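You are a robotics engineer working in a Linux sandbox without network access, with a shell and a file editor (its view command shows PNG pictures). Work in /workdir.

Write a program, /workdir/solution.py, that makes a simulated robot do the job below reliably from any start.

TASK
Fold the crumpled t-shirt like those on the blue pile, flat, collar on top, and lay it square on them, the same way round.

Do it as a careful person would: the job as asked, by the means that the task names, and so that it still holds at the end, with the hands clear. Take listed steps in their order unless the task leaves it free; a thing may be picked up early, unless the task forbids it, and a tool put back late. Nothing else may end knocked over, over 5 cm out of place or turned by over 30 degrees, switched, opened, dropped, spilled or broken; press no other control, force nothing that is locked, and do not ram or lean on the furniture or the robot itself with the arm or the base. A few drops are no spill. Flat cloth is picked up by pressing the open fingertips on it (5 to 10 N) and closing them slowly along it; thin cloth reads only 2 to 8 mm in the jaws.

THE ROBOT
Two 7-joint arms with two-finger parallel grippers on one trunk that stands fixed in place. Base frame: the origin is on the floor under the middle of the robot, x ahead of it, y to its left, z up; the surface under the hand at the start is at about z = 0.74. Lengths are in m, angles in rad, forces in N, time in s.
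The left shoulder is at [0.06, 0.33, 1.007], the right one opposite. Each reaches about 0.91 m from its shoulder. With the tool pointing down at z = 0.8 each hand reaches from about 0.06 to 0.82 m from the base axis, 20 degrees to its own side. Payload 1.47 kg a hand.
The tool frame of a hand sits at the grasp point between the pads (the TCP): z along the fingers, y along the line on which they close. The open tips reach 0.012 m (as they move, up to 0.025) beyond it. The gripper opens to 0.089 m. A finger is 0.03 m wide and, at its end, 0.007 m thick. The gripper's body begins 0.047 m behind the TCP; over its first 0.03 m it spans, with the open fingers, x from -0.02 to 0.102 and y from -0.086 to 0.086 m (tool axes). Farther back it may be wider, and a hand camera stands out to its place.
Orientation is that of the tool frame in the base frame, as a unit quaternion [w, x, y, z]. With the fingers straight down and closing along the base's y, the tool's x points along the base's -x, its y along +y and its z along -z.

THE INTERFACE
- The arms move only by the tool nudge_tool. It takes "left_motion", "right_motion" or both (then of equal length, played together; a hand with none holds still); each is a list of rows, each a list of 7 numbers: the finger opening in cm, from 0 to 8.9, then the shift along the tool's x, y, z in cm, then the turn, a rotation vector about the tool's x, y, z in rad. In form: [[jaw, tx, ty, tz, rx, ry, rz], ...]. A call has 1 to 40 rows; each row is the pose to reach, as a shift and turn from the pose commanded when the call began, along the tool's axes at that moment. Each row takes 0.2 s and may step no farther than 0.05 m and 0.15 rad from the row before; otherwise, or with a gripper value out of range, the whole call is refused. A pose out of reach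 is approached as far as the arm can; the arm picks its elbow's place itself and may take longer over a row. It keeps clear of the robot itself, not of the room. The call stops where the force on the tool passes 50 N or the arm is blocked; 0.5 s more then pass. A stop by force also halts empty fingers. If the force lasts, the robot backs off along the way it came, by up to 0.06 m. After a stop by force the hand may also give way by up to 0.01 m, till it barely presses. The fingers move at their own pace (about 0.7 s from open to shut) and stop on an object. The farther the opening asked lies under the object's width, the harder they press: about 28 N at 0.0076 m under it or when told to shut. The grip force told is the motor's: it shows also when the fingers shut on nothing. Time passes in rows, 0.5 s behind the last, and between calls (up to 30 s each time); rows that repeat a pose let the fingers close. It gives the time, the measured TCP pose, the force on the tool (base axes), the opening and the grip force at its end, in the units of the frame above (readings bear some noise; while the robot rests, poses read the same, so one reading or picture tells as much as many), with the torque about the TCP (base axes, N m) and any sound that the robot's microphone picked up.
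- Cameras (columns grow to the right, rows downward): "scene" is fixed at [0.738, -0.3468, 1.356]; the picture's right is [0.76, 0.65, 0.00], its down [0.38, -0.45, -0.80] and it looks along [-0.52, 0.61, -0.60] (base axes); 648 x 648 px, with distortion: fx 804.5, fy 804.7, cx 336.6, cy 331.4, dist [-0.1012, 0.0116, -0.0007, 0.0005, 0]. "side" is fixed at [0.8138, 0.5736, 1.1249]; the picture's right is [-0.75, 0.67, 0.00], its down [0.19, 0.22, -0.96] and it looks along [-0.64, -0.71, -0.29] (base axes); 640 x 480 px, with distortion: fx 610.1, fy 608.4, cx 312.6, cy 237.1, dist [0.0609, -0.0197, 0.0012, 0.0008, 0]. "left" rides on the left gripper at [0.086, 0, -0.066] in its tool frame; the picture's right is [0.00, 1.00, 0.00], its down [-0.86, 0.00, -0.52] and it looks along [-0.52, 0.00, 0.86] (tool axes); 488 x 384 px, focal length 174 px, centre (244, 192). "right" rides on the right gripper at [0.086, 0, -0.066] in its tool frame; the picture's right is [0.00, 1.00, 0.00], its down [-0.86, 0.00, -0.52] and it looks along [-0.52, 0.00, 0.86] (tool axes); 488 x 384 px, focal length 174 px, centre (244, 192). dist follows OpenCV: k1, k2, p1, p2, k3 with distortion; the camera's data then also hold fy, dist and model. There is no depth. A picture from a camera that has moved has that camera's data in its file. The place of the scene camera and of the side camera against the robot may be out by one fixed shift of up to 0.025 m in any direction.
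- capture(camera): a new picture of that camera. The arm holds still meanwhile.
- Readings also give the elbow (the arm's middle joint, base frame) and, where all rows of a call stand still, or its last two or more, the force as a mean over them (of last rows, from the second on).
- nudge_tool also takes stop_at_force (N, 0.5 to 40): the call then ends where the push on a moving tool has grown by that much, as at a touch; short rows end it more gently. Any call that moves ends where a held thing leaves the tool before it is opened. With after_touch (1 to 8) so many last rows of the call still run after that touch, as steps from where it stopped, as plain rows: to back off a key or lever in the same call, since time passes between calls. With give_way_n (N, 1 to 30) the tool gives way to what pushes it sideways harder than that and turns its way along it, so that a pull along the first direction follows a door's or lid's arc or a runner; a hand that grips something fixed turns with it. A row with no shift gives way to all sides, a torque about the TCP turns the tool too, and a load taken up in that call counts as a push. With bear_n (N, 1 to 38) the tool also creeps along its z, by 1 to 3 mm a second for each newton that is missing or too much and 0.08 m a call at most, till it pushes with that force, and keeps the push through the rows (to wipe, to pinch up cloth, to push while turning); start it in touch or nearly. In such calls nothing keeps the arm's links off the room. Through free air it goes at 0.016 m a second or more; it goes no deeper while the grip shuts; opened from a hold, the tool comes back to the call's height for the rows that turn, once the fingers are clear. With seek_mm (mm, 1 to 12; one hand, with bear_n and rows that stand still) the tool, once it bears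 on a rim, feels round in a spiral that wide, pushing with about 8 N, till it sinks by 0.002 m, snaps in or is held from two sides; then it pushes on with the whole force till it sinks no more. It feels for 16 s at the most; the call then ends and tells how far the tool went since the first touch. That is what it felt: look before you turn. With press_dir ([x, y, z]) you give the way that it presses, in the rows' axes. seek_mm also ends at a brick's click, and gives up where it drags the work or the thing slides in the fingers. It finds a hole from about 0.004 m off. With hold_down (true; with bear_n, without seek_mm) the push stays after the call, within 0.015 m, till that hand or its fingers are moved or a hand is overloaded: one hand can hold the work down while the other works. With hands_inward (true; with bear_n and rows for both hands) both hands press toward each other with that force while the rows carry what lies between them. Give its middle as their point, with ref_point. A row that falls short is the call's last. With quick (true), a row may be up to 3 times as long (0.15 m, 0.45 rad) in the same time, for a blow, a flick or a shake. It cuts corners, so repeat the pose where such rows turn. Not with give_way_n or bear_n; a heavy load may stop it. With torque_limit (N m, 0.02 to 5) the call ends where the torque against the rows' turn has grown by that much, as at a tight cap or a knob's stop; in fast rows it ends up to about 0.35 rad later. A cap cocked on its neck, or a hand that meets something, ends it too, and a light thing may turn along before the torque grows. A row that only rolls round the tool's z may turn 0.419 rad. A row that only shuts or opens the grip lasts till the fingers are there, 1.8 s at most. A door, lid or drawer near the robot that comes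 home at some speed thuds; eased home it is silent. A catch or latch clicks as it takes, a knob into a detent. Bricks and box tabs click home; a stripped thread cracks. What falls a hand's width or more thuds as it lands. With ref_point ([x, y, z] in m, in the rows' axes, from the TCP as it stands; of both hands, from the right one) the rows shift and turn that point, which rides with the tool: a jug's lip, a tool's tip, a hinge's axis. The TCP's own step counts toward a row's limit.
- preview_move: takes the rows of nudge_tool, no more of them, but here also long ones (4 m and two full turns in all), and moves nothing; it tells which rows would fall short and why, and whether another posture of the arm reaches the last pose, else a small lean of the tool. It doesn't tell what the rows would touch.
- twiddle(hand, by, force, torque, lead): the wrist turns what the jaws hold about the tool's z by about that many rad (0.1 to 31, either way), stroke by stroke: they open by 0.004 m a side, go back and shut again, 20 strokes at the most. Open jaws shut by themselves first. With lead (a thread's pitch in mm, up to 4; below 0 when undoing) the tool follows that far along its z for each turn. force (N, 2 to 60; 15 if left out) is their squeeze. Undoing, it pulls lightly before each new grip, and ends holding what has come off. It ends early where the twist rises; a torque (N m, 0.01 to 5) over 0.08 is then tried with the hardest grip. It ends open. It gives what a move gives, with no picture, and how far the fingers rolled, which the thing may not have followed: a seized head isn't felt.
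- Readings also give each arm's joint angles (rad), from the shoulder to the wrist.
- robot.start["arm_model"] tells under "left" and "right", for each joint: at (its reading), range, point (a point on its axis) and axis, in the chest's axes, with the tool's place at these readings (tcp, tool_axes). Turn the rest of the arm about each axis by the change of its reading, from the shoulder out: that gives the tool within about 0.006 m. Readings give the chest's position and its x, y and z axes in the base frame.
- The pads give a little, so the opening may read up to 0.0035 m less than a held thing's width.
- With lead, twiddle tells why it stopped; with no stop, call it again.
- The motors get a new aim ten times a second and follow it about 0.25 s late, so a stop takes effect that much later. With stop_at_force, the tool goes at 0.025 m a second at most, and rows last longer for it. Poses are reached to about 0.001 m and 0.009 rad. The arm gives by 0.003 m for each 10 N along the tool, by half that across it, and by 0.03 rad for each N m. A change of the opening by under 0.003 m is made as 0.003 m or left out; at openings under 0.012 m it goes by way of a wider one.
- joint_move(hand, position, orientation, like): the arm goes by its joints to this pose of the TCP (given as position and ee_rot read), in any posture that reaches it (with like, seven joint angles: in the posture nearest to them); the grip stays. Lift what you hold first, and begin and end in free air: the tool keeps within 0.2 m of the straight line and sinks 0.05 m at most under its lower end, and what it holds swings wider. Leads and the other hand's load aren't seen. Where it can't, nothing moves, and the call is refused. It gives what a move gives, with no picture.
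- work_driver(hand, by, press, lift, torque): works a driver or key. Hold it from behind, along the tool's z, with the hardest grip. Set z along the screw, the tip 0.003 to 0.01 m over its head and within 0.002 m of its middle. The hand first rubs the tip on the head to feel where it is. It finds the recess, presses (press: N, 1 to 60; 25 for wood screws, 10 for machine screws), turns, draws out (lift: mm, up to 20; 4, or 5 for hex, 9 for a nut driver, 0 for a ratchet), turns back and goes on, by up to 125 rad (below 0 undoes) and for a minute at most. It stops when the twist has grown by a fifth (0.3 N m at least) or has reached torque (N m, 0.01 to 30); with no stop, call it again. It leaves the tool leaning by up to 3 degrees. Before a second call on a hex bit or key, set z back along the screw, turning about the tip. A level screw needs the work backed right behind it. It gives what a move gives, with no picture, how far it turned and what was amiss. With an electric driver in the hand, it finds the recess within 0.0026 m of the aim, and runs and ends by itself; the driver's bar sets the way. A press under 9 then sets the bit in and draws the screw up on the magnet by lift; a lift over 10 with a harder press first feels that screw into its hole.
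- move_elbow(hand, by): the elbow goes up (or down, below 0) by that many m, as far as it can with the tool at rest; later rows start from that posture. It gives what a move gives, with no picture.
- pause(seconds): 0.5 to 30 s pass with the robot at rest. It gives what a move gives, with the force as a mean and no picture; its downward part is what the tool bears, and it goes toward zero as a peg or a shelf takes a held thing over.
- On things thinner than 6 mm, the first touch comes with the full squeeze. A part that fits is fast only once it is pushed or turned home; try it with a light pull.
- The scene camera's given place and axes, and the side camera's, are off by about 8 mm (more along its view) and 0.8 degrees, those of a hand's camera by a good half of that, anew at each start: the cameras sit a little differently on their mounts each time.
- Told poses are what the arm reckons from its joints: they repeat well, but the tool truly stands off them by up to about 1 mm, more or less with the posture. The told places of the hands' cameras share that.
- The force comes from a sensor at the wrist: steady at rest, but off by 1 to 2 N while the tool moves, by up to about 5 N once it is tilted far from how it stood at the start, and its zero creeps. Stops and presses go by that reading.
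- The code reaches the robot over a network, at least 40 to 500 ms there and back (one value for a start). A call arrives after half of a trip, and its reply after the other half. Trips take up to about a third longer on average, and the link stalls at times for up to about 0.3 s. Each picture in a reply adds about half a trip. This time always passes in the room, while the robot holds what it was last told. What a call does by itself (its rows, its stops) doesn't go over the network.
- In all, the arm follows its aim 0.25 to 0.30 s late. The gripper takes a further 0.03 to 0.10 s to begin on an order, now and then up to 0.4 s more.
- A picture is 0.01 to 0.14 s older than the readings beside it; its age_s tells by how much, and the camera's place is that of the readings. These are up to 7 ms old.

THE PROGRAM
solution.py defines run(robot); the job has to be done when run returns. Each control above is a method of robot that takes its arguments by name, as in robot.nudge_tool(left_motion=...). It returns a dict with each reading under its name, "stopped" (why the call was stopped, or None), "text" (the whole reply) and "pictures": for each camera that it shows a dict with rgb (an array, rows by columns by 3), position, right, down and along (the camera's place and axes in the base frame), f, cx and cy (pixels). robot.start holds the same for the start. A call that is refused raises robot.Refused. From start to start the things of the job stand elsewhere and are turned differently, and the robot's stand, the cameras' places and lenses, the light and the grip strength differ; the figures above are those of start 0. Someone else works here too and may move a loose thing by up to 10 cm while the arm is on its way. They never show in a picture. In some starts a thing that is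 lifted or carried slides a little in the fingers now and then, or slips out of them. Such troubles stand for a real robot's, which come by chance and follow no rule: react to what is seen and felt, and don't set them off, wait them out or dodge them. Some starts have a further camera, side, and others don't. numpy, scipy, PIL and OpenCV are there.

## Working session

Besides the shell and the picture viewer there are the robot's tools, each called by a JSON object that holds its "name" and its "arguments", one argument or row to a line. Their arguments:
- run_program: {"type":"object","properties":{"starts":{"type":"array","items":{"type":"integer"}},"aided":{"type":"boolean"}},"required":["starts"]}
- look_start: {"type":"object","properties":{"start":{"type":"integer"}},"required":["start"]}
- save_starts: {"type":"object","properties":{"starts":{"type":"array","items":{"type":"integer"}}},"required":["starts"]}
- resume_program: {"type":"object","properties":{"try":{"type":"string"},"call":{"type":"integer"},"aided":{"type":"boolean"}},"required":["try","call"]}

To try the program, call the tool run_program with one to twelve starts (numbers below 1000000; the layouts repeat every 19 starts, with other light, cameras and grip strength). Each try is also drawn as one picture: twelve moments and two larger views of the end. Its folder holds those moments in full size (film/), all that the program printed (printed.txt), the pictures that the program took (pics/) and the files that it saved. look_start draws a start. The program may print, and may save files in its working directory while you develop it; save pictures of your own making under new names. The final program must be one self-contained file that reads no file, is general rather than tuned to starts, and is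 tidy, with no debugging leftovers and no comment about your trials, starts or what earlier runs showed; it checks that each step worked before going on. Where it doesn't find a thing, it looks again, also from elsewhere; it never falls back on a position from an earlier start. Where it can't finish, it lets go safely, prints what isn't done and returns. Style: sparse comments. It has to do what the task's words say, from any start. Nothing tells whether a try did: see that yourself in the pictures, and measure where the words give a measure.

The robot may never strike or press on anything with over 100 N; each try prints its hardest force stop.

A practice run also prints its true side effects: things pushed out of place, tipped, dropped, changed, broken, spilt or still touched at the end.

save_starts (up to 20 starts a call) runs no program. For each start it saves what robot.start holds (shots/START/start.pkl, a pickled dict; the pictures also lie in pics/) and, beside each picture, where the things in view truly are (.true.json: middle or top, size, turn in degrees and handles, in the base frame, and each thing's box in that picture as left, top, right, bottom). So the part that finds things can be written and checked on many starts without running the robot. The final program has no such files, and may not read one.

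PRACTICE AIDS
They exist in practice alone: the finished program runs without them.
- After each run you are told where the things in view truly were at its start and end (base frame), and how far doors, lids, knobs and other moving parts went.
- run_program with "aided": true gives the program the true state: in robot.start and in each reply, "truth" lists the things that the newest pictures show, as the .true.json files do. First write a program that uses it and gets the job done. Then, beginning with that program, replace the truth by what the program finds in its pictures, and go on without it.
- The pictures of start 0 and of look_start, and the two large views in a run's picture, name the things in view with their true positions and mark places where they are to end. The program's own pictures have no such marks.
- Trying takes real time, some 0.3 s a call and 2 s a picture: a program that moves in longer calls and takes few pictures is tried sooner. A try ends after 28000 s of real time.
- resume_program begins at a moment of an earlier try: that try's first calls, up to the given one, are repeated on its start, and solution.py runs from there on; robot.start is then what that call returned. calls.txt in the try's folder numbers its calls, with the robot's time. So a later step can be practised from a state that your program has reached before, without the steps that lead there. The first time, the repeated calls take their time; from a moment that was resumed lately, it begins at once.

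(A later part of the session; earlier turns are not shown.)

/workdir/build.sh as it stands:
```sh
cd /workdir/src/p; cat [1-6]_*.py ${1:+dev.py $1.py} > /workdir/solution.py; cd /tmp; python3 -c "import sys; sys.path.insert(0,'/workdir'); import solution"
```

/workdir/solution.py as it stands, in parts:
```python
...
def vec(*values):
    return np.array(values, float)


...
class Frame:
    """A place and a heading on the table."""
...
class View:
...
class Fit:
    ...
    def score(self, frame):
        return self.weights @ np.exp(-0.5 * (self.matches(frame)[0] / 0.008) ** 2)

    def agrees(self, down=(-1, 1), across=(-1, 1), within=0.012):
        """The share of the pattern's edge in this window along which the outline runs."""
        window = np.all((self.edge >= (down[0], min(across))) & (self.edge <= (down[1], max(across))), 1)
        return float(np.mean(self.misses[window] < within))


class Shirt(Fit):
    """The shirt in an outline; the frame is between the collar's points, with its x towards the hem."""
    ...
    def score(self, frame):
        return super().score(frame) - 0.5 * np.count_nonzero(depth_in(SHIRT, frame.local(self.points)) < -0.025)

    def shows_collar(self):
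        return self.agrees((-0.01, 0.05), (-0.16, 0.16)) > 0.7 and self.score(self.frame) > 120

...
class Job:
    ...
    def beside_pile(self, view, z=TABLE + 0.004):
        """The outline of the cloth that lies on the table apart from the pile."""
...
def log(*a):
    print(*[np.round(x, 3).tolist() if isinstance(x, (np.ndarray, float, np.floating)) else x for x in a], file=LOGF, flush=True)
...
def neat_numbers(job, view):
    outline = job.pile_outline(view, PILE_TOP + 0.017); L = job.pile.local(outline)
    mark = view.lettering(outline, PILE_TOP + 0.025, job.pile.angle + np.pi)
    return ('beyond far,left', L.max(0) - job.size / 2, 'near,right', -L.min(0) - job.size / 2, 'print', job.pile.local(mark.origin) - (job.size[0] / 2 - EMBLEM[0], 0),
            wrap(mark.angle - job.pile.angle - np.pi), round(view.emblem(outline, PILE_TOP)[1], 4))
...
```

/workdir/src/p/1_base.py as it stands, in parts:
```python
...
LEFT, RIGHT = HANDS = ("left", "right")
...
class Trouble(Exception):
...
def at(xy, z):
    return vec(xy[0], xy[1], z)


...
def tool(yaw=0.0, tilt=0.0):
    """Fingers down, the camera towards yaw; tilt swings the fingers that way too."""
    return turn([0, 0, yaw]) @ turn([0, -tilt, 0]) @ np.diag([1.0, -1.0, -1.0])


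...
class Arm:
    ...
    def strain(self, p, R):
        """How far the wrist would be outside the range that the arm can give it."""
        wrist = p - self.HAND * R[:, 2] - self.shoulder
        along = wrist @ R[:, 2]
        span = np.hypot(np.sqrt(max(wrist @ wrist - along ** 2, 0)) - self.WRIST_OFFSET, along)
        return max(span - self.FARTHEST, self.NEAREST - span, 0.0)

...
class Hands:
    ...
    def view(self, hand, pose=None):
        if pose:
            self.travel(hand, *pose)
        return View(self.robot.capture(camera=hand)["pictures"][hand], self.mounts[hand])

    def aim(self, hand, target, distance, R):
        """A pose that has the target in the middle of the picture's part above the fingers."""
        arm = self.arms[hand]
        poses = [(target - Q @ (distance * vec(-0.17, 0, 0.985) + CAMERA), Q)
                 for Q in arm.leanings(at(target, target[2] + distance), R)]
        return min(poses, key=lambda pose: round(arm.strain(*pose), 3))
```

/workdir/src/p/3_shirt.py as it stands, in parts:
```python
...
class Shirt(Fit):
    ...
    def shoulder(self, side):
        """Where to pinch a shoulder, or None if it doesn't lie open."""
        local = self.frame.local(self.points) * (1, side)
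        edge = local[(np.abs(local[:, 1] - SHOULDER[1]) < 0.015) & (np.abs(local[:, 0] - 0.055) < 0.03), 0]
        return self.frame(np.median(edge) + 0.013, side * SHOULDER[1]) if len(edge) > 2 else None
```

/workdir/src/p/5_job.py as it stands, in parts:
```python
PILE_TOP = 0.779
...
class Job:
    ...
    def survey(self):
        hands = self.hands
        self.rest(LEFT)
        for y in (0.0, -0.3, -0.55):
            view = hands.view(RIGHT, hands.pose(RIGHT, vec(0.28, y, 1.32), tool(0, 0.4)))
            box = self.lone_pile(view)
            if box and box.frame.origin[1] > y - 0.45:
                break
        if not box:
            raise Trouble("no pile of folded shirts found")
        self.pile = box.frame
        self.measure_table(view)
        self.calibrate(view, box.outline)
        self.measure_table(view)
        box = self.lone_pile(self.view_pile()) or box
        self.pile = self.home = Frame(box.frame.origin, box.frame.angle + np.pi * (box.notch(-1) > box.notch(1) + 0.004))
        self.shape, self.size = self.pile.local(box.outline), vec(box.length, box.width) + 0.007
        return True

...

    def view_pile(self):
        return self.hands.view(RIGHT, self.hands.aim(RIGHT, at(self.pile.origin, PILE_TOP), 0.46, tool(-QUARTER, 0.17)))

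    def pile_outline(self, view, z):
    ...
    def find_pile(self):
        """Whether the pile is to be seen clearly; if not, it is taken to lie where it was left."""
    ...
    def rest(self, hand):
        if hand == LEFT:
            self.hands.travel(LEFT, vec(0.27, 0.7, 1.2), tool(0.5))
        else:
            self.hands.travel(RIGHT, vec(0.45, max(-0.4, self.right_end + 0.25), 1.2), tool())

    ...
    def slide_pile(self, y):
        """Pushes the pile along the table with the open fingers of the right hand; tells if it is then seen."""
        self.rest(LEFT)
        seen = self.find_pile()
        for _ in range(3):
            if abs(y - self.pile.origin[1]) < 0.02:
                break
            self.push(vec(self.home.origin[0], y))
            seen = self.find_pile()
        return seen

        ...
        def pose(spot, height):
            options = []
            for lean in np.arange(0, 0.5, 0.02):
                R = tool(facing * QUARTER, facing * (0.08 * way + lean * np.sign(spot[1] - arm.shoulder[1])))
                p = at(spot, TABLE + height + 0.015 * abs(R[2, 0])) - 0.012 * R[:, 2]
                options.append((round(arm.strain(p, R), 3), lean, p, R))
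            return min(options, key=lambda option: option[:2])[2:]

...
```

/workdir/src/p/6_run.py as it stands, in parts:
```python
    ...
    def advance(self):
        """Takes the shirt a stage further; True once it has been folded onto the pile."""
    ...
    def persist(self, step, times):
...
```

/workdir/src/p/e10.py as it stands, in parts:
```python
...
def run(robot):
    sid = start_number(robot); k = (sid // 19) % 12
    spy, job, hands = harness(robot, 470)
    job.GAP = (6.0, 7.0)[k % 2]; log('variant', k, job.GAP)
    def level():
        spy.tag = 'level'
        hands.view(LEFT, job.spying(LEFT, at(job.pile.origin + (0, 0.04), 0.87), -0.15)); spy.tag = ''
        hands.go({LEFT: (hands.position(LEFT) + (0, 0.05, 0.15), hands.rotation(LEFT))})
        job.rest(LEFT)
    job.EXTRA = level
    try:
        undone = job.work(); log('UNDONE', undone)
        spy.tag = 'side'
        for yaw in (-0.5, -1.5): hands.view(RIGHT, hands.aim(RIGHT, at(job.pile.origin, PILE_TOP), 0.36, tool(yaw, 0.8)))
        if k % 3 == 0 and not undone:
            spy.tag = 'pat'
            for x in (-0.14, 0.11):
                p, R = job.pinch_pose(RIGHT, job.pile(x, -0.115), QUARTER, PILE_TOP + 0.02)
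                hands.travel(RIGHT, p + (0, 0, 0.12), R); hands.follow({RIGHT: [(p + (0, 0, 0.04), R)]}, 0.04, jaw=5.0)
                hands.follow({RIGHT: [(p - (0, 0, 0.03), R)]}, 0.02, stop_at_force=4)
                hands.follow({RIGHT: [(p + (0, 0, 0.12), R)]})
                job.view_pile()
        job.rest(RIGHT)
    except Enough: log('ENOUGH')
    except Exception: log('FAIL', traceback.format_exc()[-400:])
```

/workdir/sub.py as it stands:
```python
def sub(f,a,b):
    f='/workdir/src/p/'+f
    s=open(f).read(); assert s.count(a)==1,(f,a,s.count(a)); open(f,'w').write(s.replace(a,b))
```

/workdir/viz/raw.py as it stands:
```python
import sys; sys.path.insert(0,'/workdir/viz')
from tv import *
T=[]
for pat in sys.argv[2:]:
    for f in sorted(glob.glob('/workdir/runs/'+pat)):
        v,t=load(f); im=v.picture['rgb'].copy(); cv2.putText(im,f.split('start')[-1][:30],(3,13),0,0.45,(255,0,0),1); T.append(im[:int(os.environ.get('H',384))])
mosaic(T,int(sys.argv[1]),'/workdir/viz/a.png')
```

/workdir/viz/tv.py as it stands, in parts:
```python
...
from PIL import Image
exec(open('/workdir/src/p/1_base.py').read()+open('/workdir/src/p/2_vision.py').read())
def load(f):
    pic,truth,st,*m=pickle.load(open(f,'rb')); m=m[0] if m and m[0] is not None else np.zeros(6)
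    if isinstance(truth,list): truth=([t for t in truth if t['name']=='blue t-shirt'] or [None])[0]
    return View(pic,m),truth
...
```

```bash
cd /workdir; cat > viz/r0.py <<'EOF'
import sys; sys.path.insert(0,'/workdir/viz'); sys.path.insert(0,'/workdir')
import solution as S, glob, pickle, re, numpy as np, types, time
def job_of(d):
    line=[l for l in open(d+'/log.txt') if l.startswith('SURVEY')][0]
    v=[float(x) for x in re.findall(r'-?\d+\.?\d*(?:e-?\d+)?',line)]
    r=types.SimpleNamespace(start=pickle.load(open('/workdir/shots/0/start.pkl','rb')),Refused=KeyError)
    j=S.Job(r); j.near,j.right_end,j.size=v[0],v[1],S.vec(*v[2:4]); j.pile=j.home=S.Frame(v[4:6],v[6]); return j
def view_of(f):
    pic,truth,st,m=pickle.load(open(f,'rb')); return S.View(pic,m if m is not None else np.zeros(6)),truth
if __name__=='__main__':
  for d in sorted(glob.glob('runs/01[36]_start*')):
    j=job_of(d); f=sorted(glob.glob(d+'/cap_*_open.pkl'))[0]; v,_=view_of(f); o=j.beside_pile(v); t=time.time(); sh=S.Shirt(o)
    out=f"{d[-4:]} {sh.score(sh.frame):.0f} {sh.agrees((-0.01, 0.05), (-0.16, 0.16)):.2f} {sh.shows_collar()} {time.time()-t:.1f}s"
    for f in sorted(glob.glob(d+'/cap_*_end.pkl'))[:1] if '016' in d else []:
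        v,tr=view_of(f); P=[x for x in tr if 'folded' in x['name'] and x['centre'][2]>0.76]
        if P: j.pile=S.Frame(P[0]['centre'],np.radians(P[0]['yaw']+90)); out+=' '+str([np.round(x,3).tolist() if not isinstance(x,str) else x for x in S.neat_numbers(j,v)])
    print(out)
EOF
python3 viz/r0.py
```

```text
1011 78 0.53 False 0.1s
1040 76 0.40 False 0.1s
1050 69 0.47 False 0.1s
1066 69 0.47 False 0.1s
1089 73 0.40 False 0.1s
1109 73 0.49 False 0.1s
1139 73 0.47 False 0.1s
t929 89 0.28 False 0.2s
t931 73 0.47 False 0.1s
t966 72 0.51 False 0.1s
t978 80 0.42 False 0.1s
t989 69 0.47 False 0.1s
1140 71 0.47 False 0.1s ['beyond far,left', [-0.009, -0.005], 'near,right', [0.072, 0.025], 'print', [-0.01, -0.017], 0.135, 0.005]
1176 73 0.49 False 0.1s
1187 79 0.42 False 0.1s ['beyond far,left', [0.004, -0.008], 'near,right', [0.061, 0.035], 'print', [-0.005, -0.012], -0.035, 0.005]
1213 70 0.63 False 0.1s ['beyond far,left', [-0.013, -0.007], 'near,right', [0.066, 0.021], 'print', [-0.007, -0.024], -0.02, 0.005]
1220 75 0.53 False 0.1s ['beyond far,left', [-0.008, -0.011], 'near,right', [0.032, 0.028], 'print', [-0.002, -0.012], -0.02, 0.005]
1236 69 0.47 False 0.1s ['beyond far,left', [-0.007, 0.002], 'near,right', [0.002, 0.021], 'print', [-0.009, -0.016], 0.005, 0.004]
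1259 70 0.47 False 0.1s ['beyond far,left', [-0.012, 0.018], 'near,right', [0.024, 0.026], 'print', [0.011, -0.017], 0.015, 0.005]
1287 74 0.40 False 0.1s ['beyond far,left', [-0.018, -0.008], 'near,right', [-0.003, 0.023], 'print', [-0.01, -0.025], -0.065, 0.005]
1298 72 0.40 False 0.1s
1313 69 0.46 False 0.1s ['beyond far,left', [-0.016, -0.009], 'near,right', [0.064, 0.019], 'print', [-0.011, -0.02], 0.035, 0.005]
1348 72 0.47 False 0.1s ['beyond far,left', [-0.011, 0.007], 'near,right', [-0.0, 0.02], 'print', [-0.009, -0.01], -0.03, 0.004]
1356 75 0.51 False 0.1s ['beyond far,left', [-0.014, -0.004], 'near,right', [-0.007, 0.02], 'print', [-0.011, -0.021], -0.045, 0.004]
```

```bash
cd /workdir; PYTHONPATH=/workdir python3 - <<'EOF'
from sub import sub
sub('5_job.py', '''    def view_pile(self):
''', '''    def view_pile(self):
        self.rest(LEFT)
''')
sub('5_job.py', '''        self.rest(LEFT)
        seen = self.find_pile()
''', '''        seen = self.find_pile()
''')
sub('1_base.py', '''        return min(poses, key=lambda pose: round(arm.strain(*pose), 3))
''', '''        return min(poses, key=lambda pose: (pose[0][2] < target[2] + 0.1, round(arm.strain(*pose), 3)))
''')
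sub('e10.py', '''        for yaw in (-0.5, -1.5): hands.view(RIGHT, hands.aim(RIGHT, at(job.pile.origin, PILE_TOP), 0.36, tool(yaw, 0.8)))''',
'''        hands.view(RIGHT, hands.aim(RIGHT, at(job.pile.origin, PILE_TOP), 0.36, tool(-1.5, 0.8)))''')
EOF
grep -h -e ^ADV -e TROUBLE -e SPAN -e ^HALF -e open_cuff /tmp/dry/log0.txt | head; grep -A1 "lay<untangle" /tmp/dry/log0.txt | head -4; grep -c . /tmp/dry/log0.txt;  grep -h -e NEAT -e UNDONE -e HALF /tmp/dry/log2.txt
python3 - <<'EOF'
import sys; sys.path.insert(0,'/workdir/viz'); sys.path.insert(0,'/workdir')
from r0 import *
import os
os.system('mkdir -p /tmp/d0; cp /tmp/dry/log0.txt /tmp/d0/log.txt; cd /tmp; rm -f /tmp/dry/cap*; python3 /workdir/dry/fake.py 0 >/dev/null')
j=job_of('/tmp/d0')
for f in sorted(glob.glob('/tmp/dry/cap*open.pkl'))[1:3]:
    v,_=view_of(f); o=j.beside_pile(v); sh=S.Shirt(o); print(sh.shows_collar(),[sh.shoulder(s) for s in (-1,1)])
EOF
```

```text
ADVANCE 24.0
SPAN 0.74
ADVANCE 65.1
SPAN 0.75
ADVANCE 109.0
SPAN 0.747
ADVANCE 156.3
SPAN 0.75
ADVANCE 200.2
SPAN 0.747
#35 t=62.5 real=2 nudge19 lay<untangle<advance {} 
     left [0.753, 0.537, 0.785]  F [0.0, 0.0, 0.0] jaw 0.004 [-0.2, 1.0, -0.1, 1.2, 0.1, 0.8, -1.9]
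--
#58 t=106.4 real=3 nudge19 lay<untangle<advance {} 
420
HALF 0.355 0.014
HALF 0.355 0.014
NEAT True beyond far,left [-0.014, -0.01] near,right [-0.014, -0.011] print [-0.002, 0.0] -0.01 0.005
NEAT True beyond far,left [-0.015, -0.009] near,right [-0.014, -0.008] print [-0.002, -0.001] -0.035 0.005
UNDONE []
False [array([ 0.57511352, -0.1628031 ]), None]
False [array([ 0.57511352, -0.1628031 ]), None]
```

```bash
cd /workdir; sh build.sh e10; cd /tmp; python3 /workdir/dry/fake.py 2 14 | cut -c1-150; python3 -c "
L=[17,0,1,2,4,5,8,9,10,12,16,18]
print([l+19*(84+k) for k,l in enumerate(L)])"
```

```text
== 2 [ 0.4  -0.52] time 235 calls 121
   37 lay:553<untangle:900 drift right 1.241 [0.54, -0.36, 0.97] [1.1, 0.1, -1.2, 2.0, 0.1, 1.1, -1.7]
   90 release:739<stack:993 arms 0.01 0.16
== 14 [ 0.5  -0.67] time 236 calls 121
   81 pinch:708<take:729 arms 0.005 0.165
   82 pinch:710<take:729 arms 0.002 0.168
   85 stack:986<advance:1040 arms 0.001 0.169
   86 tighten:546<stack:989 arms 0.004 0.166
   88 lay:553<stack:991 arms 0.001 0.169
   90 release:739<stack:993 arms 0.023 0.147
[1613, 1615, 1635, 1655, 1676, 1696, 1718, 1738, 1758, 1779, 1802, 1823]
```

{"name": "run_program", "arguments": {
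  "starts": [1613,1615,1635,1655,1676,1696,1718,1738,1758,1779,1802,1823],
  "aided": true
}}

```text
start 1613: the program ran to its end; ended at 497 s after 202 calls; force stops 0; side effects: shirt pile was pushed out of place; picture: runs/020_start1613/film.png
truly, at the start (base frame, m): blue t-shirt middle [0.349, 0.5, 0.787], its own corners (two of the hem, then the upper outer ends) [[0.401, 0.433, 0.741], [0.403, 0.485, 0.741], [0.369, 0.623, 0.741], [0.443, 0.536, 0.741]], the middle of its top edge [0.37, 0.499, 0.838], 12% lying open; folded blue t-shirt middle [0.404, -0.024, 0.769], turned -89.0 degrees; folded blue t-shirt middle [0.421, -0.019, 0.749], turned -91.0 degrees
truly, at the end (base frame, m): blue t-shirt middle [0.594, 0.275, 0.749], its own corners (two of the hem, then the upper outer ends) [[0.728, 0.688, 0.766], [0.347, 0.521, 0.75], [0.475, -0.021, 0.741], [0.441, 0.207, 0.749]], the middle of its top edge [0.725, 0.002, 0.774], 56% lying open; folded blue t-shirt middle [0.404, -0.179, 0.769], turned -89.0 degrees; folded blue t-shirt middle [0.42, -0.179, 0.749], turned -91.0 degrees

start 1615: the program ran to its end; ended at 269 s after 114 calls; force stops 0; side effects: none; picture: runs/020_start1615/film.png
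truly, at the start (base frame, m): blue t-shirt middle [0.582, 0.138, 0.787], its own corners (two of the hem, then the upper outer ends) [[0.658, 0.099, 0.741], [0.637, 0.147, 0.741], [0.549, 0.258, 0.741], [0.653, 0.21, 0.741]], the middle of its top edge [0.602, 0.146, 0.838], 12% lying open
truly, at the end (base frame, m): blue t-shirt middle [0.532, -0.378, 0.791], its own corners (two of the hem, then the upper outer ends) [[0.664, -0.319, 0.781], [0.665, -0.428, 0.781], [0.565, -0.355, 0.802], [0.583, -0.381, 0.78]], the middle of its top edge [0.715, -0.378, 0.781], 30% lying open; folded blue t-shirt middle [0.554, -0.371, 0.769], turned -89.0 degrees

start 1635: the program ran to its end; ended at 482 s after 220 calls; force stops 0; side effects: none; picture: runs/020_start1635/film.png
truly, at the start (base frame, m): blue t-shirt middle [0.471, 0.232, 0.787], its own corners (two of the hem, then the upper outer ends) [[0.555, 0.217, 0.741], [0.522, 0.257, 0.741], [0.405, 0.338, 0.741], [0.519, 0.322, 0.741]], the middle of its top edge [0.488, 0.246, 0.838], 12% lying open; folded blue t-shirt middle [0.454, -0.274, 0.769], turned -89.0 degrees; folded blue t-shirt middle [0.471, -0.269, 0.749], turned -91.0 degrees
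truly, at the end (base frame, m): blue t-shirt middle [0.571, 0.244, 0.747], its own corners (two of the hem, then the upper outer ends) [[0.421, 0.317, 0.749], [0.756, 0.637, 0.751], [0.294, 0.408, 0.741], [0.728, -0.099, 0.744]], the middle of its top edge [0.406, 0.05, 0.743], 63% lying open; folded blue t-shirt middle [0.455, -0.275, 0.769], turned -90.0 degrees
Trouble: no cloth hangs from the hand
Trouble: a hand didn't get to the cloth

start 1655: the program ran to its end; ended at 325 s after 128 calls; force stops 0; side effects: none; picture: runs/020_start1655/film.png
truly, at the start (base frame, m): blue t-shirt middle [0.397, -0.071, 0.787], its own corners (two of the hem, then the upper outer ends) [[0.468, -0.117, 0.741], [0.453, -0.068, 0.741], [0.377, 0.053, 0.741], [0.475, -0.006, 0.741]], the middle of its top edge [0.417, -0.065, 0.838], 12% lying open; folded blue t-shirt middle [0.404, -0.524, 0.769], turned -89.0 degrees; folded blue t-shirt middle [0.421, -0.519, 0.749], turned -91.0 degrees
truly, at the end (base frame, m): blue t-shirt middle [0.384, -0.54, 0.79], its own corners (two of the hem, then the upper outer ends) [[0.514, -0.486, 0.781], [0.532, -0.598, 0.79], [0.433, -0.531, 0.794], [0.427, -0.549, 0.78]], the middle of its top edge [0.567, -0.542, 0.781], 29% lying open; folded blue t-shirt middle [0.404, -0.517, 0.769], turned -90.0 degrees

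start 1676: the program ran to its end; ended at 475 s after 188 calls; force stops 0; side effects: none; picture: runs/020_start1676/film.png
truly, at the start (base frame, m): blue t-shirt middle [0.593, -0.148, 0.787], its own corners (two of the hem, then the upper outer ends) [[0.649, -0.212, 0.741], [0.648, -0.16, 0.741], [0.607, -0.024, 0.741], [0.685, -0.107, 0.741]], the middle of its top edge [0.614, -0.148, 0.838], 12% lying open; folded blue t-shirt middle [0.554, -0.574, 0.769], turned -89.0 degrees; folded blue t-shirt middle [0.571, -0.569, 0.749], turned -91.0 degrees
truly, at the end (base frame, m): blue t-shirt middle [0.699, -0.072, 0.747], its own corners (two of the hem, then the upper outer ends) [[0.527, 0.116, 0.742], [0.799, 0.345, 0.746], [0.501, -0.044, 0.748], [0.648, -0.359, 0.747]], the middle of its top edge [0.709, -0.355, 0.749], 52% lying open; folded blue t-shirt middle [0.552, -0.575, 0.769], turned -90.0 degrees; folded blue t-shirt middle [0.567, -0.576, 0.749], turned -91.0 degrees

start 1696: the program ran to its end; ended at 471 s after 201 calls; force stops 0; side effects: none; picture: runs/020_start1696/film.png
truly, at the start (base frame, m): blue t-shirt middle [0.591, 0.223, 0.787], its own corners (two of the hem, then the upper outer ends) [[0.675, 0.208, 0.741], [0.642, 0.248, 0.741], [0.526, 0.33, 0.741], [0.639, 0.313, 0.741]], the middle of its top edge [0.608, 0.237, 0.838], 12% lying open; folded blue t-shirt middle [0.554, -0.274, 0.769], turned -89.0 degrees; folded blue t-shirt middle [0.571, -0.269, 0.749], turned -91.0 degrees
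truly, at the end (base frame, m): blue t-shirt middle [0.614, 0.174, 0.782], its own corners (two of the hem, then the upper outer ends) [[0.511, 0.182, 0.786], [0.592, 0.237, 0.78], [0.658, 0.164, 0.801], [0.508, 0.218, 0.741]], the middle of its top edge [0.622, 0.208, 0.826], 12% lying open
Trouble: the fold across the shirt is out of true
Trouble: no cloth hangs from the hand
Trouble: no cloth hangs from the hand

start 1718: the program ran to its end; ended at 470 s after 197 calls; force stops 0; side effects: none; picture: runs/020_start1718/film.png
truly, at the start (base frame, m): blue t-shirt middle [0.47, -0.309, 0.787], its own corners (two of the hem, then the upper outer ends) [[0.546, -0.348, 0.741], [0.526, -0.3, 0.741], [0.436, -0.189, 0.741], [0.54, -0.237, 0.741]], the middle of its top edge [0.49, -0.301, 0.838], 12% lying open; folded blue t-shirt middle [0.454, -0.724, 0.769], turned -89.0 degrees; folded blue t-shirt middle [0.471, -0.719, 0.749], turned -91.0 degrees
truly, at the end (base frame, m): blue t-shirt middle [0.59, -0.011, 0.747], its own corners (two of the hem, then the upper outer ends) [[0.754, 0.388, 0.753], [0.473, 0.1, 0.747], [0.761, -0.379, 0.748], [0.296, 0.138, 0.741]], the middle of its top edge [0.427, -0.218, 0.742], 65% lying open
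Trouble: the fold across the shirt is out of true

start 1738: the program ran to its end; ended at 583 s after 244 calls; force stops 0; side effects: none; picture: runs/020_start1738/film.png
truly, at the start (base frame, m): blue t-shirt middle [0.436, -0.358, 0.787], its own corners (two of the hem, then the upper outer ends) [[0.517, -0.383, 0.741], [0.489, -0.34, 0.741], [0.383, -0.245, 0.741], [0.494, -0.275, 0.741]], the middle of its top edge [0.454, -0.347, 0.838], 12% lying open
truly, at the end (base frame, m): blue t-shirt middle [0.435, -0.781, 0.789], its own corners (two of the hem, then the upper outer ends) [[0.586, -0.713, 0.781], [0.594, -0.834, 0.781], [0.474, -0.755, 0.795], [0.484, -0.798, 0.781]], the middle of its top edge [0.607, -0.793, 0.783], 29% lying open
Trouble: stopped in row 8 (right hand): the held thing left the tool; the commanded pose is now the measured one
Trouble: the fold across the shirt is out of true
Trouble: the fold across the shirt is out of true

start 1758: the program ran to its end; ended at 257 s after 109 calls; force stops 0; side effects: none; picture: runs/020_start1758/film.png
truly, at the start (base frame, m): blue t-shirt middle [0.547, 0.007, 0.787], its own corners (two of the hem, then the upper outer ends) [[0.619, -0.038, 0.741], [0.603, 0.011, 0.741], [0.525, 0.13, 0.741], [0.624, 0.073, 0.741]], the middle of its top edge [0.567, 0.013, 0.838], 12% lying open; folded blue t-shirt middle [0.504, -0.524, 0.769], turned -89.0 degrees
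truly, at the end (base frame, m): blue t-shirt middle [0.484, -0.548, 0.792], its own corners (two of the hem, then the upper outer ends) [[0.62, -0.491, 0.781], [0.614, -0.617, 0.783], [0.512, -0.52, 0.803], [0.542, -0.552, 0.78]], the middle of its top edge [0.665, -0.548, 0.781], 29% lying open

start 1779: the program ran to its end; ended at 372 s after 129 calls; force stops 0; side effects: none; picture: runs/020_start1779/film.png
truly, at the start (base frame, m): blue t-shirt middle [0.387, -0.222, 0.787], its own corners (two of the hem, then the upper outer ends) [[0.458, -0.268, 0.741], [0.443, -0.219, 0.741], [0.366, -0.099, 0.741], [0.465, -0.157, 0.741]], the middle of its top edge [0.407, -0.216, 0.838], 12% lying open; folded blue t-shirt middle [0.454, -0.674, 0.769], turned -89.0 degrees; folded blue t-shirt middle [0.471, -0.669, 0.749], turned -91.0 degrees
truly, at the end (base frame, m): blue t-shirt middle [0.427, -0.689, 0.789], its own corners (two of the hem, then the upper outer ends) [[0.57, -0.631, 0.781], [0.562, -0.741, 0.784], [0.467, -0.682, 0.798], [0.482, -0.707, 0.78]], the middle of its top edge [0.613, -0.7, 0.781], 30% lying open
truly, parts that move: brown kit box lid flap turns from 90 (shut) to 0 (open) degrees: 0 at the start, 0 to 0 on the way, 0 at the end

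start 1802: the program ran to its end; ended at 510 s after 188 calls; force stops 0; side effects: none; picture: runs/020_start1802/film.png
truly, at the start (base frame, m): blue t-shirt middle [0.448, -0.16, 0.787], its own corners (two of the hem, then the upper outer ends) [[0.512, -0.216, 0.741], [0.504, -0.165, 0.741], [0.445, -0.035, 0.741], [0.534, -0.107, 0.741]], the middle of its top edge [0.469, -0.157, 0.838], 12% lying open; folded blue t-shirt middle [0.404, -0.674, 0.769], turned -89.0 degrees; folded blue t-shirt middle [0.421, -0.669, 0.749], turned -91.0 degrees
truly, at the end (base frame, m): blue t-shirt middle [0.363, -0.696, 0.79], its own corners (two of the hem, then the upper outer ends) [[0.469, -0.634, 0.795], [0.469, -0.705, 0.786], [0.42, -0.647, 0.796], [0.415, -0.718, 0.78]], the middle of its top edge [0.564, -0.717, 0.781], 31% lying open; folded blue t-shirt middle [0.403, -0.674, 0.769], turned -90.0 degrees; folded blue t-shirt middle [0.418, -0.675, 0.749], turned -91.0 degrees
Trouble: stopped in row 6 (right hand): the held thing left the tool; the commanded pose is now the measured one

start 1823: the program ran to its end; ended at 533 s after 216 calls; force stops 0; side effects: none; picture: runs/020_start1823/film.png
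truly, at the start (base frame, m): blue t-shirt middle [0.462, -0.009, 0.787], its own corners (two of the hem, then the upper outer ends) [[0.507, -0.081, 0.741], [0.514, -0.03, 0.741], [0.496, 0.112, 0.741], [0.56, 0.017, 0.741]], the middle of its top edge [0.483, -0.012, 0.838], 12% lying open; folded blue t-shirt middle [0.504, -0.424, 0.769], turned -89.0 degrees; folded blue t-shirt middle [0.521, -0.419, 0.749], turned -91.0 degrees
truly, at the end (base frame, m): blue t-shirt middle [0.554, -0.019, 0.784], its own corners (two of the hem, then the upper outer ends) [[0.596, 0.001, 0.851], [0.473, 0.039, 0.775], [0.525, -0.013, 0.741], [0.682, -0.004, 0.741]], the middle of its top edge [0.555, 0.055, 0.744], 10% lying open; folded blue t-shirt middle [0.503, -0.42, 0.769], turned -90.0 degrees
Trouble: stopped in row 8 (right hand): the held thing left the tool; the commanded pose is now the measured one
```

```bash
cd /workdir; cat > viz/flow.sh <<'EOF'
for d in /workdir/runs/$1_start*; do echo "== ${d##*start} $(grep -h -e ^variant -e ^ADVANCE -e ^SPAN -e ^HALF -e ^NEAT -e ^TROUBLE -e ^UNDONE -e ^ENOUGH -e ^FAIL -e ^REFUSED $d/log.txt | sed -e 's/^ADVANCE \([0-9]*\).*/|\1/' -e 's/beyond far,left//;s/near,right//;s/^variant/v/;s/SPAN /sp/;s/TROUBLE //;s/stopped in row//;s/: the held thing.*one//;s/Trouble(//;s/.persist., //;s/.advance., //' -e "s/'//g" | tr '\n' ' ')"; done
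EOF
sh viz/flow.sh 020
```

```text
== 1613 v 0 6.0 |27 REFUSED joint_move look_closely<loose_end<advance it found no way there; nothing moved sp0.722 |104 sp0.684 |157 HALF 0.359 0.025 HALF 0.359 0.029 NEAT False  [-0.004, 0.025]  [0.002, 0.009] print [-0.002, -0.005] -0.005 0.004 |331 sp0.538 sp0.648 |435 sp0.683 |497 ENOUGH 
== 1615 v 1 7.0 |24 sp0.746 |73 HALF 0.359 0.02 HALF 0.359 0.021 NEAT True  [-0.006, 0.011]  [0.004, 0.009] print [-0.001, -0.007] 0.01 0.004 NEAT True  [-0.003, 0.021]  [0.0, -0.002] print [0.002, 0.004] -0.01 0.004 UNDONE [] 
== 1635 v 2 6.0 |22 sp0.716 |71 sp0.724 |122 HALF 0.369 -0.017 HALF 0.369 -0.016 NEAT False  [-0.009, 0.007]  [0.024, 0.016] print [0.006, 0.0] -0.01 0.004 |284 no cloth hangs from the hand) [untangle, catch, lowest_point, lowest] |328 sp0.56 sp0.665 |410 sp0.748 |460 REFUSED joint_move pinch<untangle<advance it found no way there; nothing moved "a hand didnt get to the cloth") [untangle, pinch] |481 ENOUGH 
== 1655 v 3 7.0 |25 sp0.741 |72 HALF 0.354 0.032 HALF 0.354 0.022 NEAT True  [-0.002, 0.01]  [0.001, 0.009] print [0.001, -0.009] 0.015 0.004 NEAT True  [-0.003, -0.0]  [-0.004, 0.013] print [0.002, -0.019] -0.005 0.004 UNDONE [] 
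== 1676 v 4 6.0 |29 sp0.733 |83 HALF 0.373 -0.039 HALF 0.373 -0.045 NEAT False  [-0.004, 0.01]  [0.037, 0.012] print [0.007, -0.002] 0.025 0.004 |281 sp0.53 sp0.723 |362 sp0.72 |420 sp0.72 |475 ENOUGH 
== 1696 v 5 7.0 |24 sp0.719 |76 the fold across the shirt is out of true) [stack, halved_frame] |161 sp0.749 |216 HALF 0.366 0.007 HALF 0.366 0.006 NEAT True  [0.006, 0.019]  [0.005, 0.016] print [0.005, -0.011] -0.005 0.005 NEAT False  [0.014, -0.001]  [-0.004, 0.04] print [0.011, -0.031] 0.03 0.005 |387 no cloth hangs from the hand) [untangle, catch, lowest_point, lowest] |426 no cloth hangs from the hand) [untangle, catch, lowest_point, lowest] |471 ENOUGH 
== 1718 v 6 6.0 |23 sp0.738 |71 the fold across the shirt is out of true) [stack, halved_frame] |155 HALF 0.345 0.017 HALF 0.345 0.02 NEAT True  [-0.007, 0.015]  [-0.006, 0.01] print [-0.002, -0.005] 0.015 0.005 NEAT False  [-0.009, -0.003]  [-0.007, 0.021] print [-0.002, -0.03] 0.0 0.005 |353 sp0.546 sp0.697 |428 sp0.696 |470 ENOUGH 
== 1738 v 7 7.0 |25 Slipped( 8 (right hand)) [untangle, hang, follow, play] |54 sp0.709 |101 sp0.701 |147 the fold across the shirt is out of true) [stack, halved_frame] |231 sp0.761 |276 the fold across the shirt is out of true) [stack, halved_frame] |362 HALF 0.347 0.002 HALF 0.348 0.006 NEAT True  [-0.011, 0.013]  [-0.009, 0.012] print [-0.006, -0.008] -0.01 0.005 NEAT True  [-0.016, 0.021]  [-0.007, 0.001] print [-0.007, 0.001] -0.03 0.005 UNDONE [] 
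== 1758 v 8 6.0 |23 sp0.736 |67 HALF 0.355 0.026 HALF 0.354 0.036 NEAT True  [-0.007, 0.003]  [0.002, 0.009] print [0.002, 0.001] 0.005 0.004 NEAT True  [-0.003, -0.002]  [-0.001, 0.018] print [0.005, -0.011] -0.005 0.004 UNDONE [] 
== 1779 v 9 7.0 |29 sp0.737 |87 HALF 0.353 0.028 HALF 0.353 0.024 NEAT True  [-0.004, 0.015]  [0.02, 0.006] print [0.001, -0.003] 0.005 0.005 NEAT True  [-0.003, 0.015]  [0.019, -0.0] print [0.001, -0.005] 0.02 0.005 UNDONE [] 
== 1802 v 10 6.0 |27 sp0.729 Slipped( 6 (right hand)) [untangle, lay, move, follow] |100 sp0.729 |158 sp0.782 |233 sp0.678 |290 HALF 0.364 0.023 HALF 0.364 0.021 NEAT False  [0.002, 0.023]  [0.017, 0.008] print [0.002, -0.005] 0.005 0.005 |509 ENOUGH 
== 1823 v 11 7.0 |27 sp0.736 |79 HALF 0.358 0.018 HALF 0.358 0.012 NEAT False  [-0.008, 0.008]  [0.021, 0.02] print [-0.003, -0.008] 0.02 0.005 |296 sp0.54 sp0.6 |393 sp0.733 |457 sp0.767 Slipped( 8 (right hand)) [untangle, lay, move, follow] REFUSED joint_move put_down<recover<persist it found no way there; nothing moved |532 ENOUGH 
```

```bash
cd /workdir; N=4 RES=0.00145 python3 viz/end.py 020 end 7 | cut -c1-140
```

```text
1613 corners [[-17.1, 15.9], [-17.8, -14.5], [15.1, -14.4], [13.1, 15.4]] neck [16.  -1.4] top 0.82 open 0.3 []
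1615 corners [[-17.7, 13.8], [-17.4, -14.4], [14.8, -14.7], [13.5, 14.0]] neck [16.2 -0.2] top 0.819 open 0.3 []
1615 corners [[-18.0, 12.8], [-17.4, -15.7], [14.7, -15.6], [13.2, 13.2]] neck [16.1 -1. ] top 0.819 open 0.3 []
1635 corners [[-18.9, 11.6], [-19.0, -13.6], [12.2, -15.8], [14.8, 12.4]] neck [16.   0.5] top 0.824 open 0.3 []
1655 corners [[-18.2, 11.7], [-17.4, -14.9], [15.1, -14.5], [12.8, 14.2]] neck [16.4 -0.2] top 0.83 open 0.29 []
1655 corners [[-18.3, 9.5], [-17.3, -17.4], [14.9, -16.4], [12.7, 11.9]] neck [16.3 -2.4] top 0.83 open 0.29 []
1676 corners [[-20.3, 10.4], [-17.6, -14.7], [14.5, -11.9], [14.6, 13.0]] neck [16.6  0.3] top 0.832 open 0.3 []
1696 corners [[-16.8, 16.0], [-18.1, -14.9], [15.2, -14.9], [14.3, 15.5]] neck [17.7 -1.9] top 0.816 open 0.33 []
1696 corners [[-16.6, 15.8], [-18.2, -15.1], [15.1, -15.4], [14.4, 15.1]] neck [17.8 -2.4] top 0.818 open 0.33 []
1718 corners [[-16.5, 13.1], [-16.9, -14.5], [16.9, -13.4], [12.9, 15.7]] neck [15.8 -1.7] top 0.83 open 0.3 []
1718 corners [[-16.9, 9.6], [-16.4, -18.1], [16.5, -16.1], [12.5, 12.5]] neck [15.5 -5. ] top 0.83 open 0.29 []
1738 corners [[-16.1, 12.7], [-17.4, -14.1], [15.4, -14.8], [14.5, 14.9]] neck [15.9 -1.8] top 0.839 open 0.29 []
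1738 corners [[-15.4, 11.1], [-17.0, -16.6], [15.7, -16.0], [14.2, 13.5]] neck [15.8 -3.2] top 0.839 open 0.29 []
1758 corners [[-17.2, 11.9], [-18.4, -14.3], [13.8, -15.1], [14.3, 13.7]] neck [15.9 -0.5] top 0.827 open 0.29 []
1758 corners [[-17.7, 9.6], [-18.3, -16.9], [13.8, -16.8], [13.8, 11.9]] neck [15.8 -2.2] top 0.827 open 0.29 []
1779 corners [[-18.6, 11.3], [-17.5, -14.4], [15.3, -14.1], [13.7, 15.9]] neck [16.4 -1. ] top 0.832 open 0.3 []
1779 corners [[-18.9, 8.2], [-17.1, -17.1], [15.2, -16.8], [13.3, 13.4]] neck [16.3 -3.4] top 0.832 open 0.3 []
1802 corners [[-17.1, 15.6], [-18.4, -14.0], [15.9, -13.3], [13.9, 15.2]] neck [16.6 -1.4] top 0.824 open 0.32 []
1823 corners [[-18.7, 12.3], [-17.8, -16.0], [14.4, -15.0], [13.1, 14.5]] neck [15.8 -0.6] top 0.829 open 0.3 []
```

View /workdir/viz/a.png

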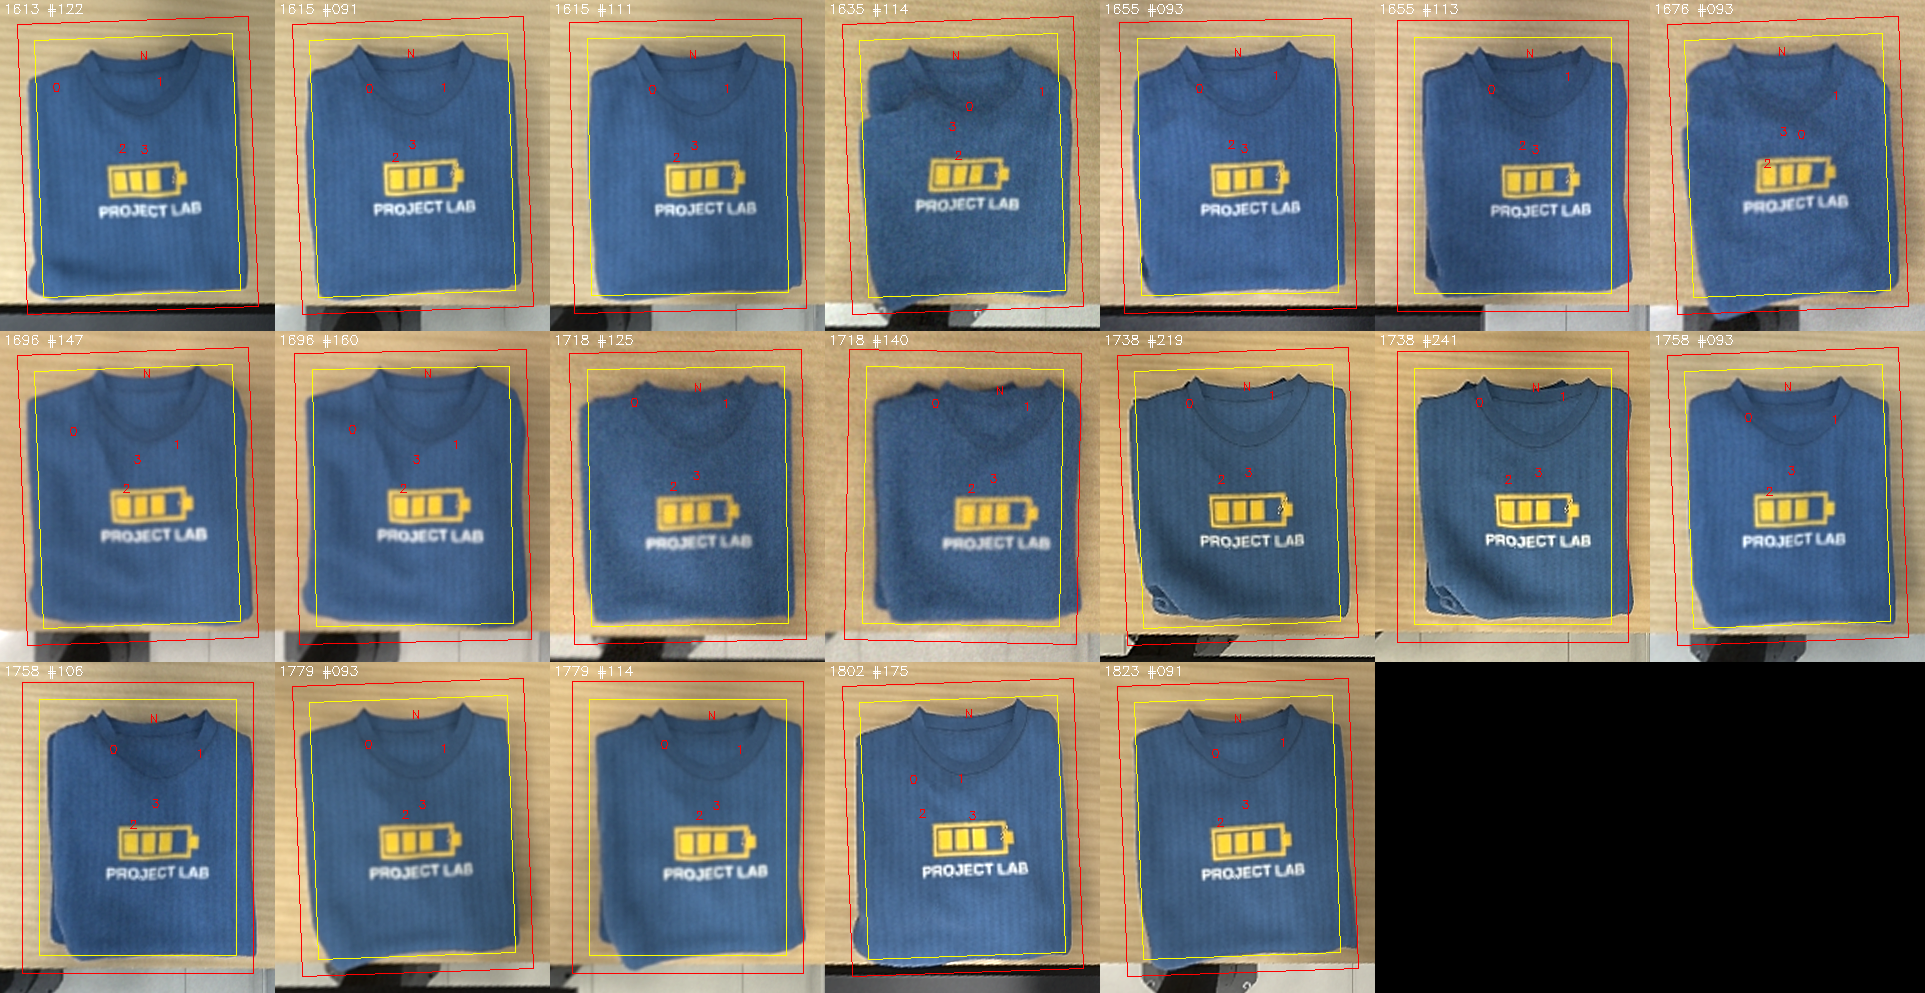

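```bash
cd /workdir; cat > viz/creep.py <<'EOF'
import sys,glob,re,numpy as np
for d in sorted(sum([glob.glob(f'/workdir/runs/{r}_start*') for r in sys.argv[1].split(',')],[])):
    L=open(d+'/log.txt').read().split('\n'); prev=None; cur=None; stops=calls=0; t0=t=None; ts=0
    for i,l in enumerate(L):
        m=re.match(r'#\d+ t=([\d.]+)',l)
        if m:
            tn=float(m[1])
            if ('push' in l or 'slide_pile' in l) and 'stop_at_force' in l: calls+=1; stops+='STOP' in l; ts+=tn-t
            t=tn
        if l.startswith('     truth') and i+1<len(L) and L[i+1].startswith('     pile'):
            v=[float(x) for x in re.findall(r'-?\d+\.\d+',l)]; p=[float(x) for x in re.findall(r'-?\d+\.\d+',L[i+1])]
            pts=np.array(v[:15]).reshape(5,3)
            if pts[:,2].min()>0.77:
                rel=pts[:,:2].mean(0)-p[:2]
                if prev and abs(p[1]-prev[1][1])>0.03: print(d.split('/')[-1],f'slid {p[1]-prev[1][1]:+.3f} creep {np.round(rel-prev[0],3)} ratio {(rel-prev[0])[1]/(p[1]-prev[1][1]):.3f} calls {calls} stops {stops} time {ts:.0f}')
                prev=rel,p
            else: prev=None
            stops=calls=0; ts=0
EOF
python3 viz/creep.py 013,016,020; grep -A1 "push<slide_pile<bring.*stop_at" runs/020_start1779/log.txt | grep -v '^--' | paste - - | sed -e 's/real=[0-9]* //' -e "s/push<.*15}//" -e 's/(right hand): the force.*\t/ /' -e 's/jaw.*//' | cut -c1-120 | head -30
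```

```text
013_start1050 slid -0.069 creep [-0.    -0.003] ratio 0.046 calls 0 stops 0 time 0
016_start1176 slid -0.059 creep [0.03 0.05] ratio -0.851 calls 3 stops 3 time 7
016_start1236 slid -0.093 creep [-0.002 -0.013] ratio 0.142 calls 3 stops 3 time 9
016_start1259 slid -0.076 creep [-0.002 -0.011] ratio 0.147 calls 3 stops 2 time 8
016_start1287 slid -0.118 creep [-0.001 -0.015] ratio 0.125 calls 3 stops 3 time 9
016_start1313 slid -0.079 creep [-0.004 -0.009] ratio 0.109 calls 3 stops 3 time 8
016_start1348 slid -0.091 creep [-0.003 -0.011] ratio 0.125 calls 3 stops 3 time 8
016_start1356 slid -0.116 creep [-0.003 -0.015] ratio 0.133 calls 3 stops 3 time 9
020_start1613 slid +0.071 creep [-0.     0.004] ratio 0.054 calls 1 stops 0 time 6
020_start1613 slid -0.158 creep [ 0.001 -0.009] ratio 0.056 calls 1 stops 0 time 8
020_start1615 slid -0.177 creep [-0.001 -0.011] ratio 0.064 calls 1 stops 0 time 9
020_start1635 slid -0.149 creep [ 0.    -0.008] ratio 0.054 calls 1 stops 0 time 7
020_start1655 slid -0.433 creep [-0.001 -0.025] ratio 0.059 calls 1 stops 0 time 19
020_start1676 slid -0.381 creep [-0.004 -0.021] ratio 0.056 calls 1 stops 0 time 17
020_start1696 slid -0.086 creep [ 0.001 -0.005] ratio 0.063 calls 1 stops 0 time 6
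020_start1718 slid -0.565 creep [-0.003 -0.036] ratio 0.064 calls 3 stops 2 time 26
020_start1738 slid -0.562 creep [-0.    -0.023] ratio 0.041 calls 3 stops 2 time 26
020_start1758 slid -0.366 creep [-0.002 -0.022] ratio 0.060 calls 1 stops 0 time 16
020_start1779 slid -0.552 creep [-0.001 -0.03 ] ratio 0.054 calls 2 stops 1 time 26
020_start1802 slid -0.562 creep [-0.005 -0.032] ratio 0.058 calls 2 stops 1 time 26
020_start1823 slid -0.268 creep [-0.003 -0.017] ratio 0.064 calls 1 stops 0 time 12
#102 t=299.8 nudge30  STOP stopped in row 24       right [0.451, -0.389, 0.756]  F [-0.9, 0.2, -0.2] 
#103 t=305.9 nudge7  	     right [0.456, -0.518, 0.755]  F [-0.7, 2.7, 1.1] 
#110 t=322.6 nudge4  	     right [0.455, -0.828, 0.755]  F [-0.6, -2.2, -0.1] 
```

```bash
cd /workdir; H=230 python3 viz/raw.py 4 '020_start*/cap_*_level.pkl'; grep -A2 -h "capture right.*view_pile$" runs/020_start{1655,1779,1758}/log.txt | grep truth | cut -c100-170; grep -h "truth" runs/020_start{1655,1779}/log.txt | awk '{print $(NF-2)}' | tr '\n' ' '
```

```text
0.78]] [0.567, -0.541, 0.781] 0.29 0.83 None None
0.78]] [0.567, -0.542, 0.781] 0.29 0.83 None None
0.78]] [0.613, -0.7, 0.781] 0.3 0.832 None None
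0.78]] [0.613, -0.7, 0.781] 0.3 0.832 None None
0.869 0.869 0.869 0.869 0.869 0.869 0.869 0.869 0.869 0.869 1.695 1.695 0.77 0.781 0.779 0.779 0.779 0.779 0.83 0.83 0.83 0.83 0.83 0.83 0.83 0.83 0.83 0.869 0.869 0.869 0.869 0.869 0.869 0.869 0.869 0.869 0.869 1.702 1.701 0.772 0.786 0.774 0.774 0.776 0.776 0.832 0.832 0.832 0.832 0.832 0.832 0.832 0.832 0.832 
```

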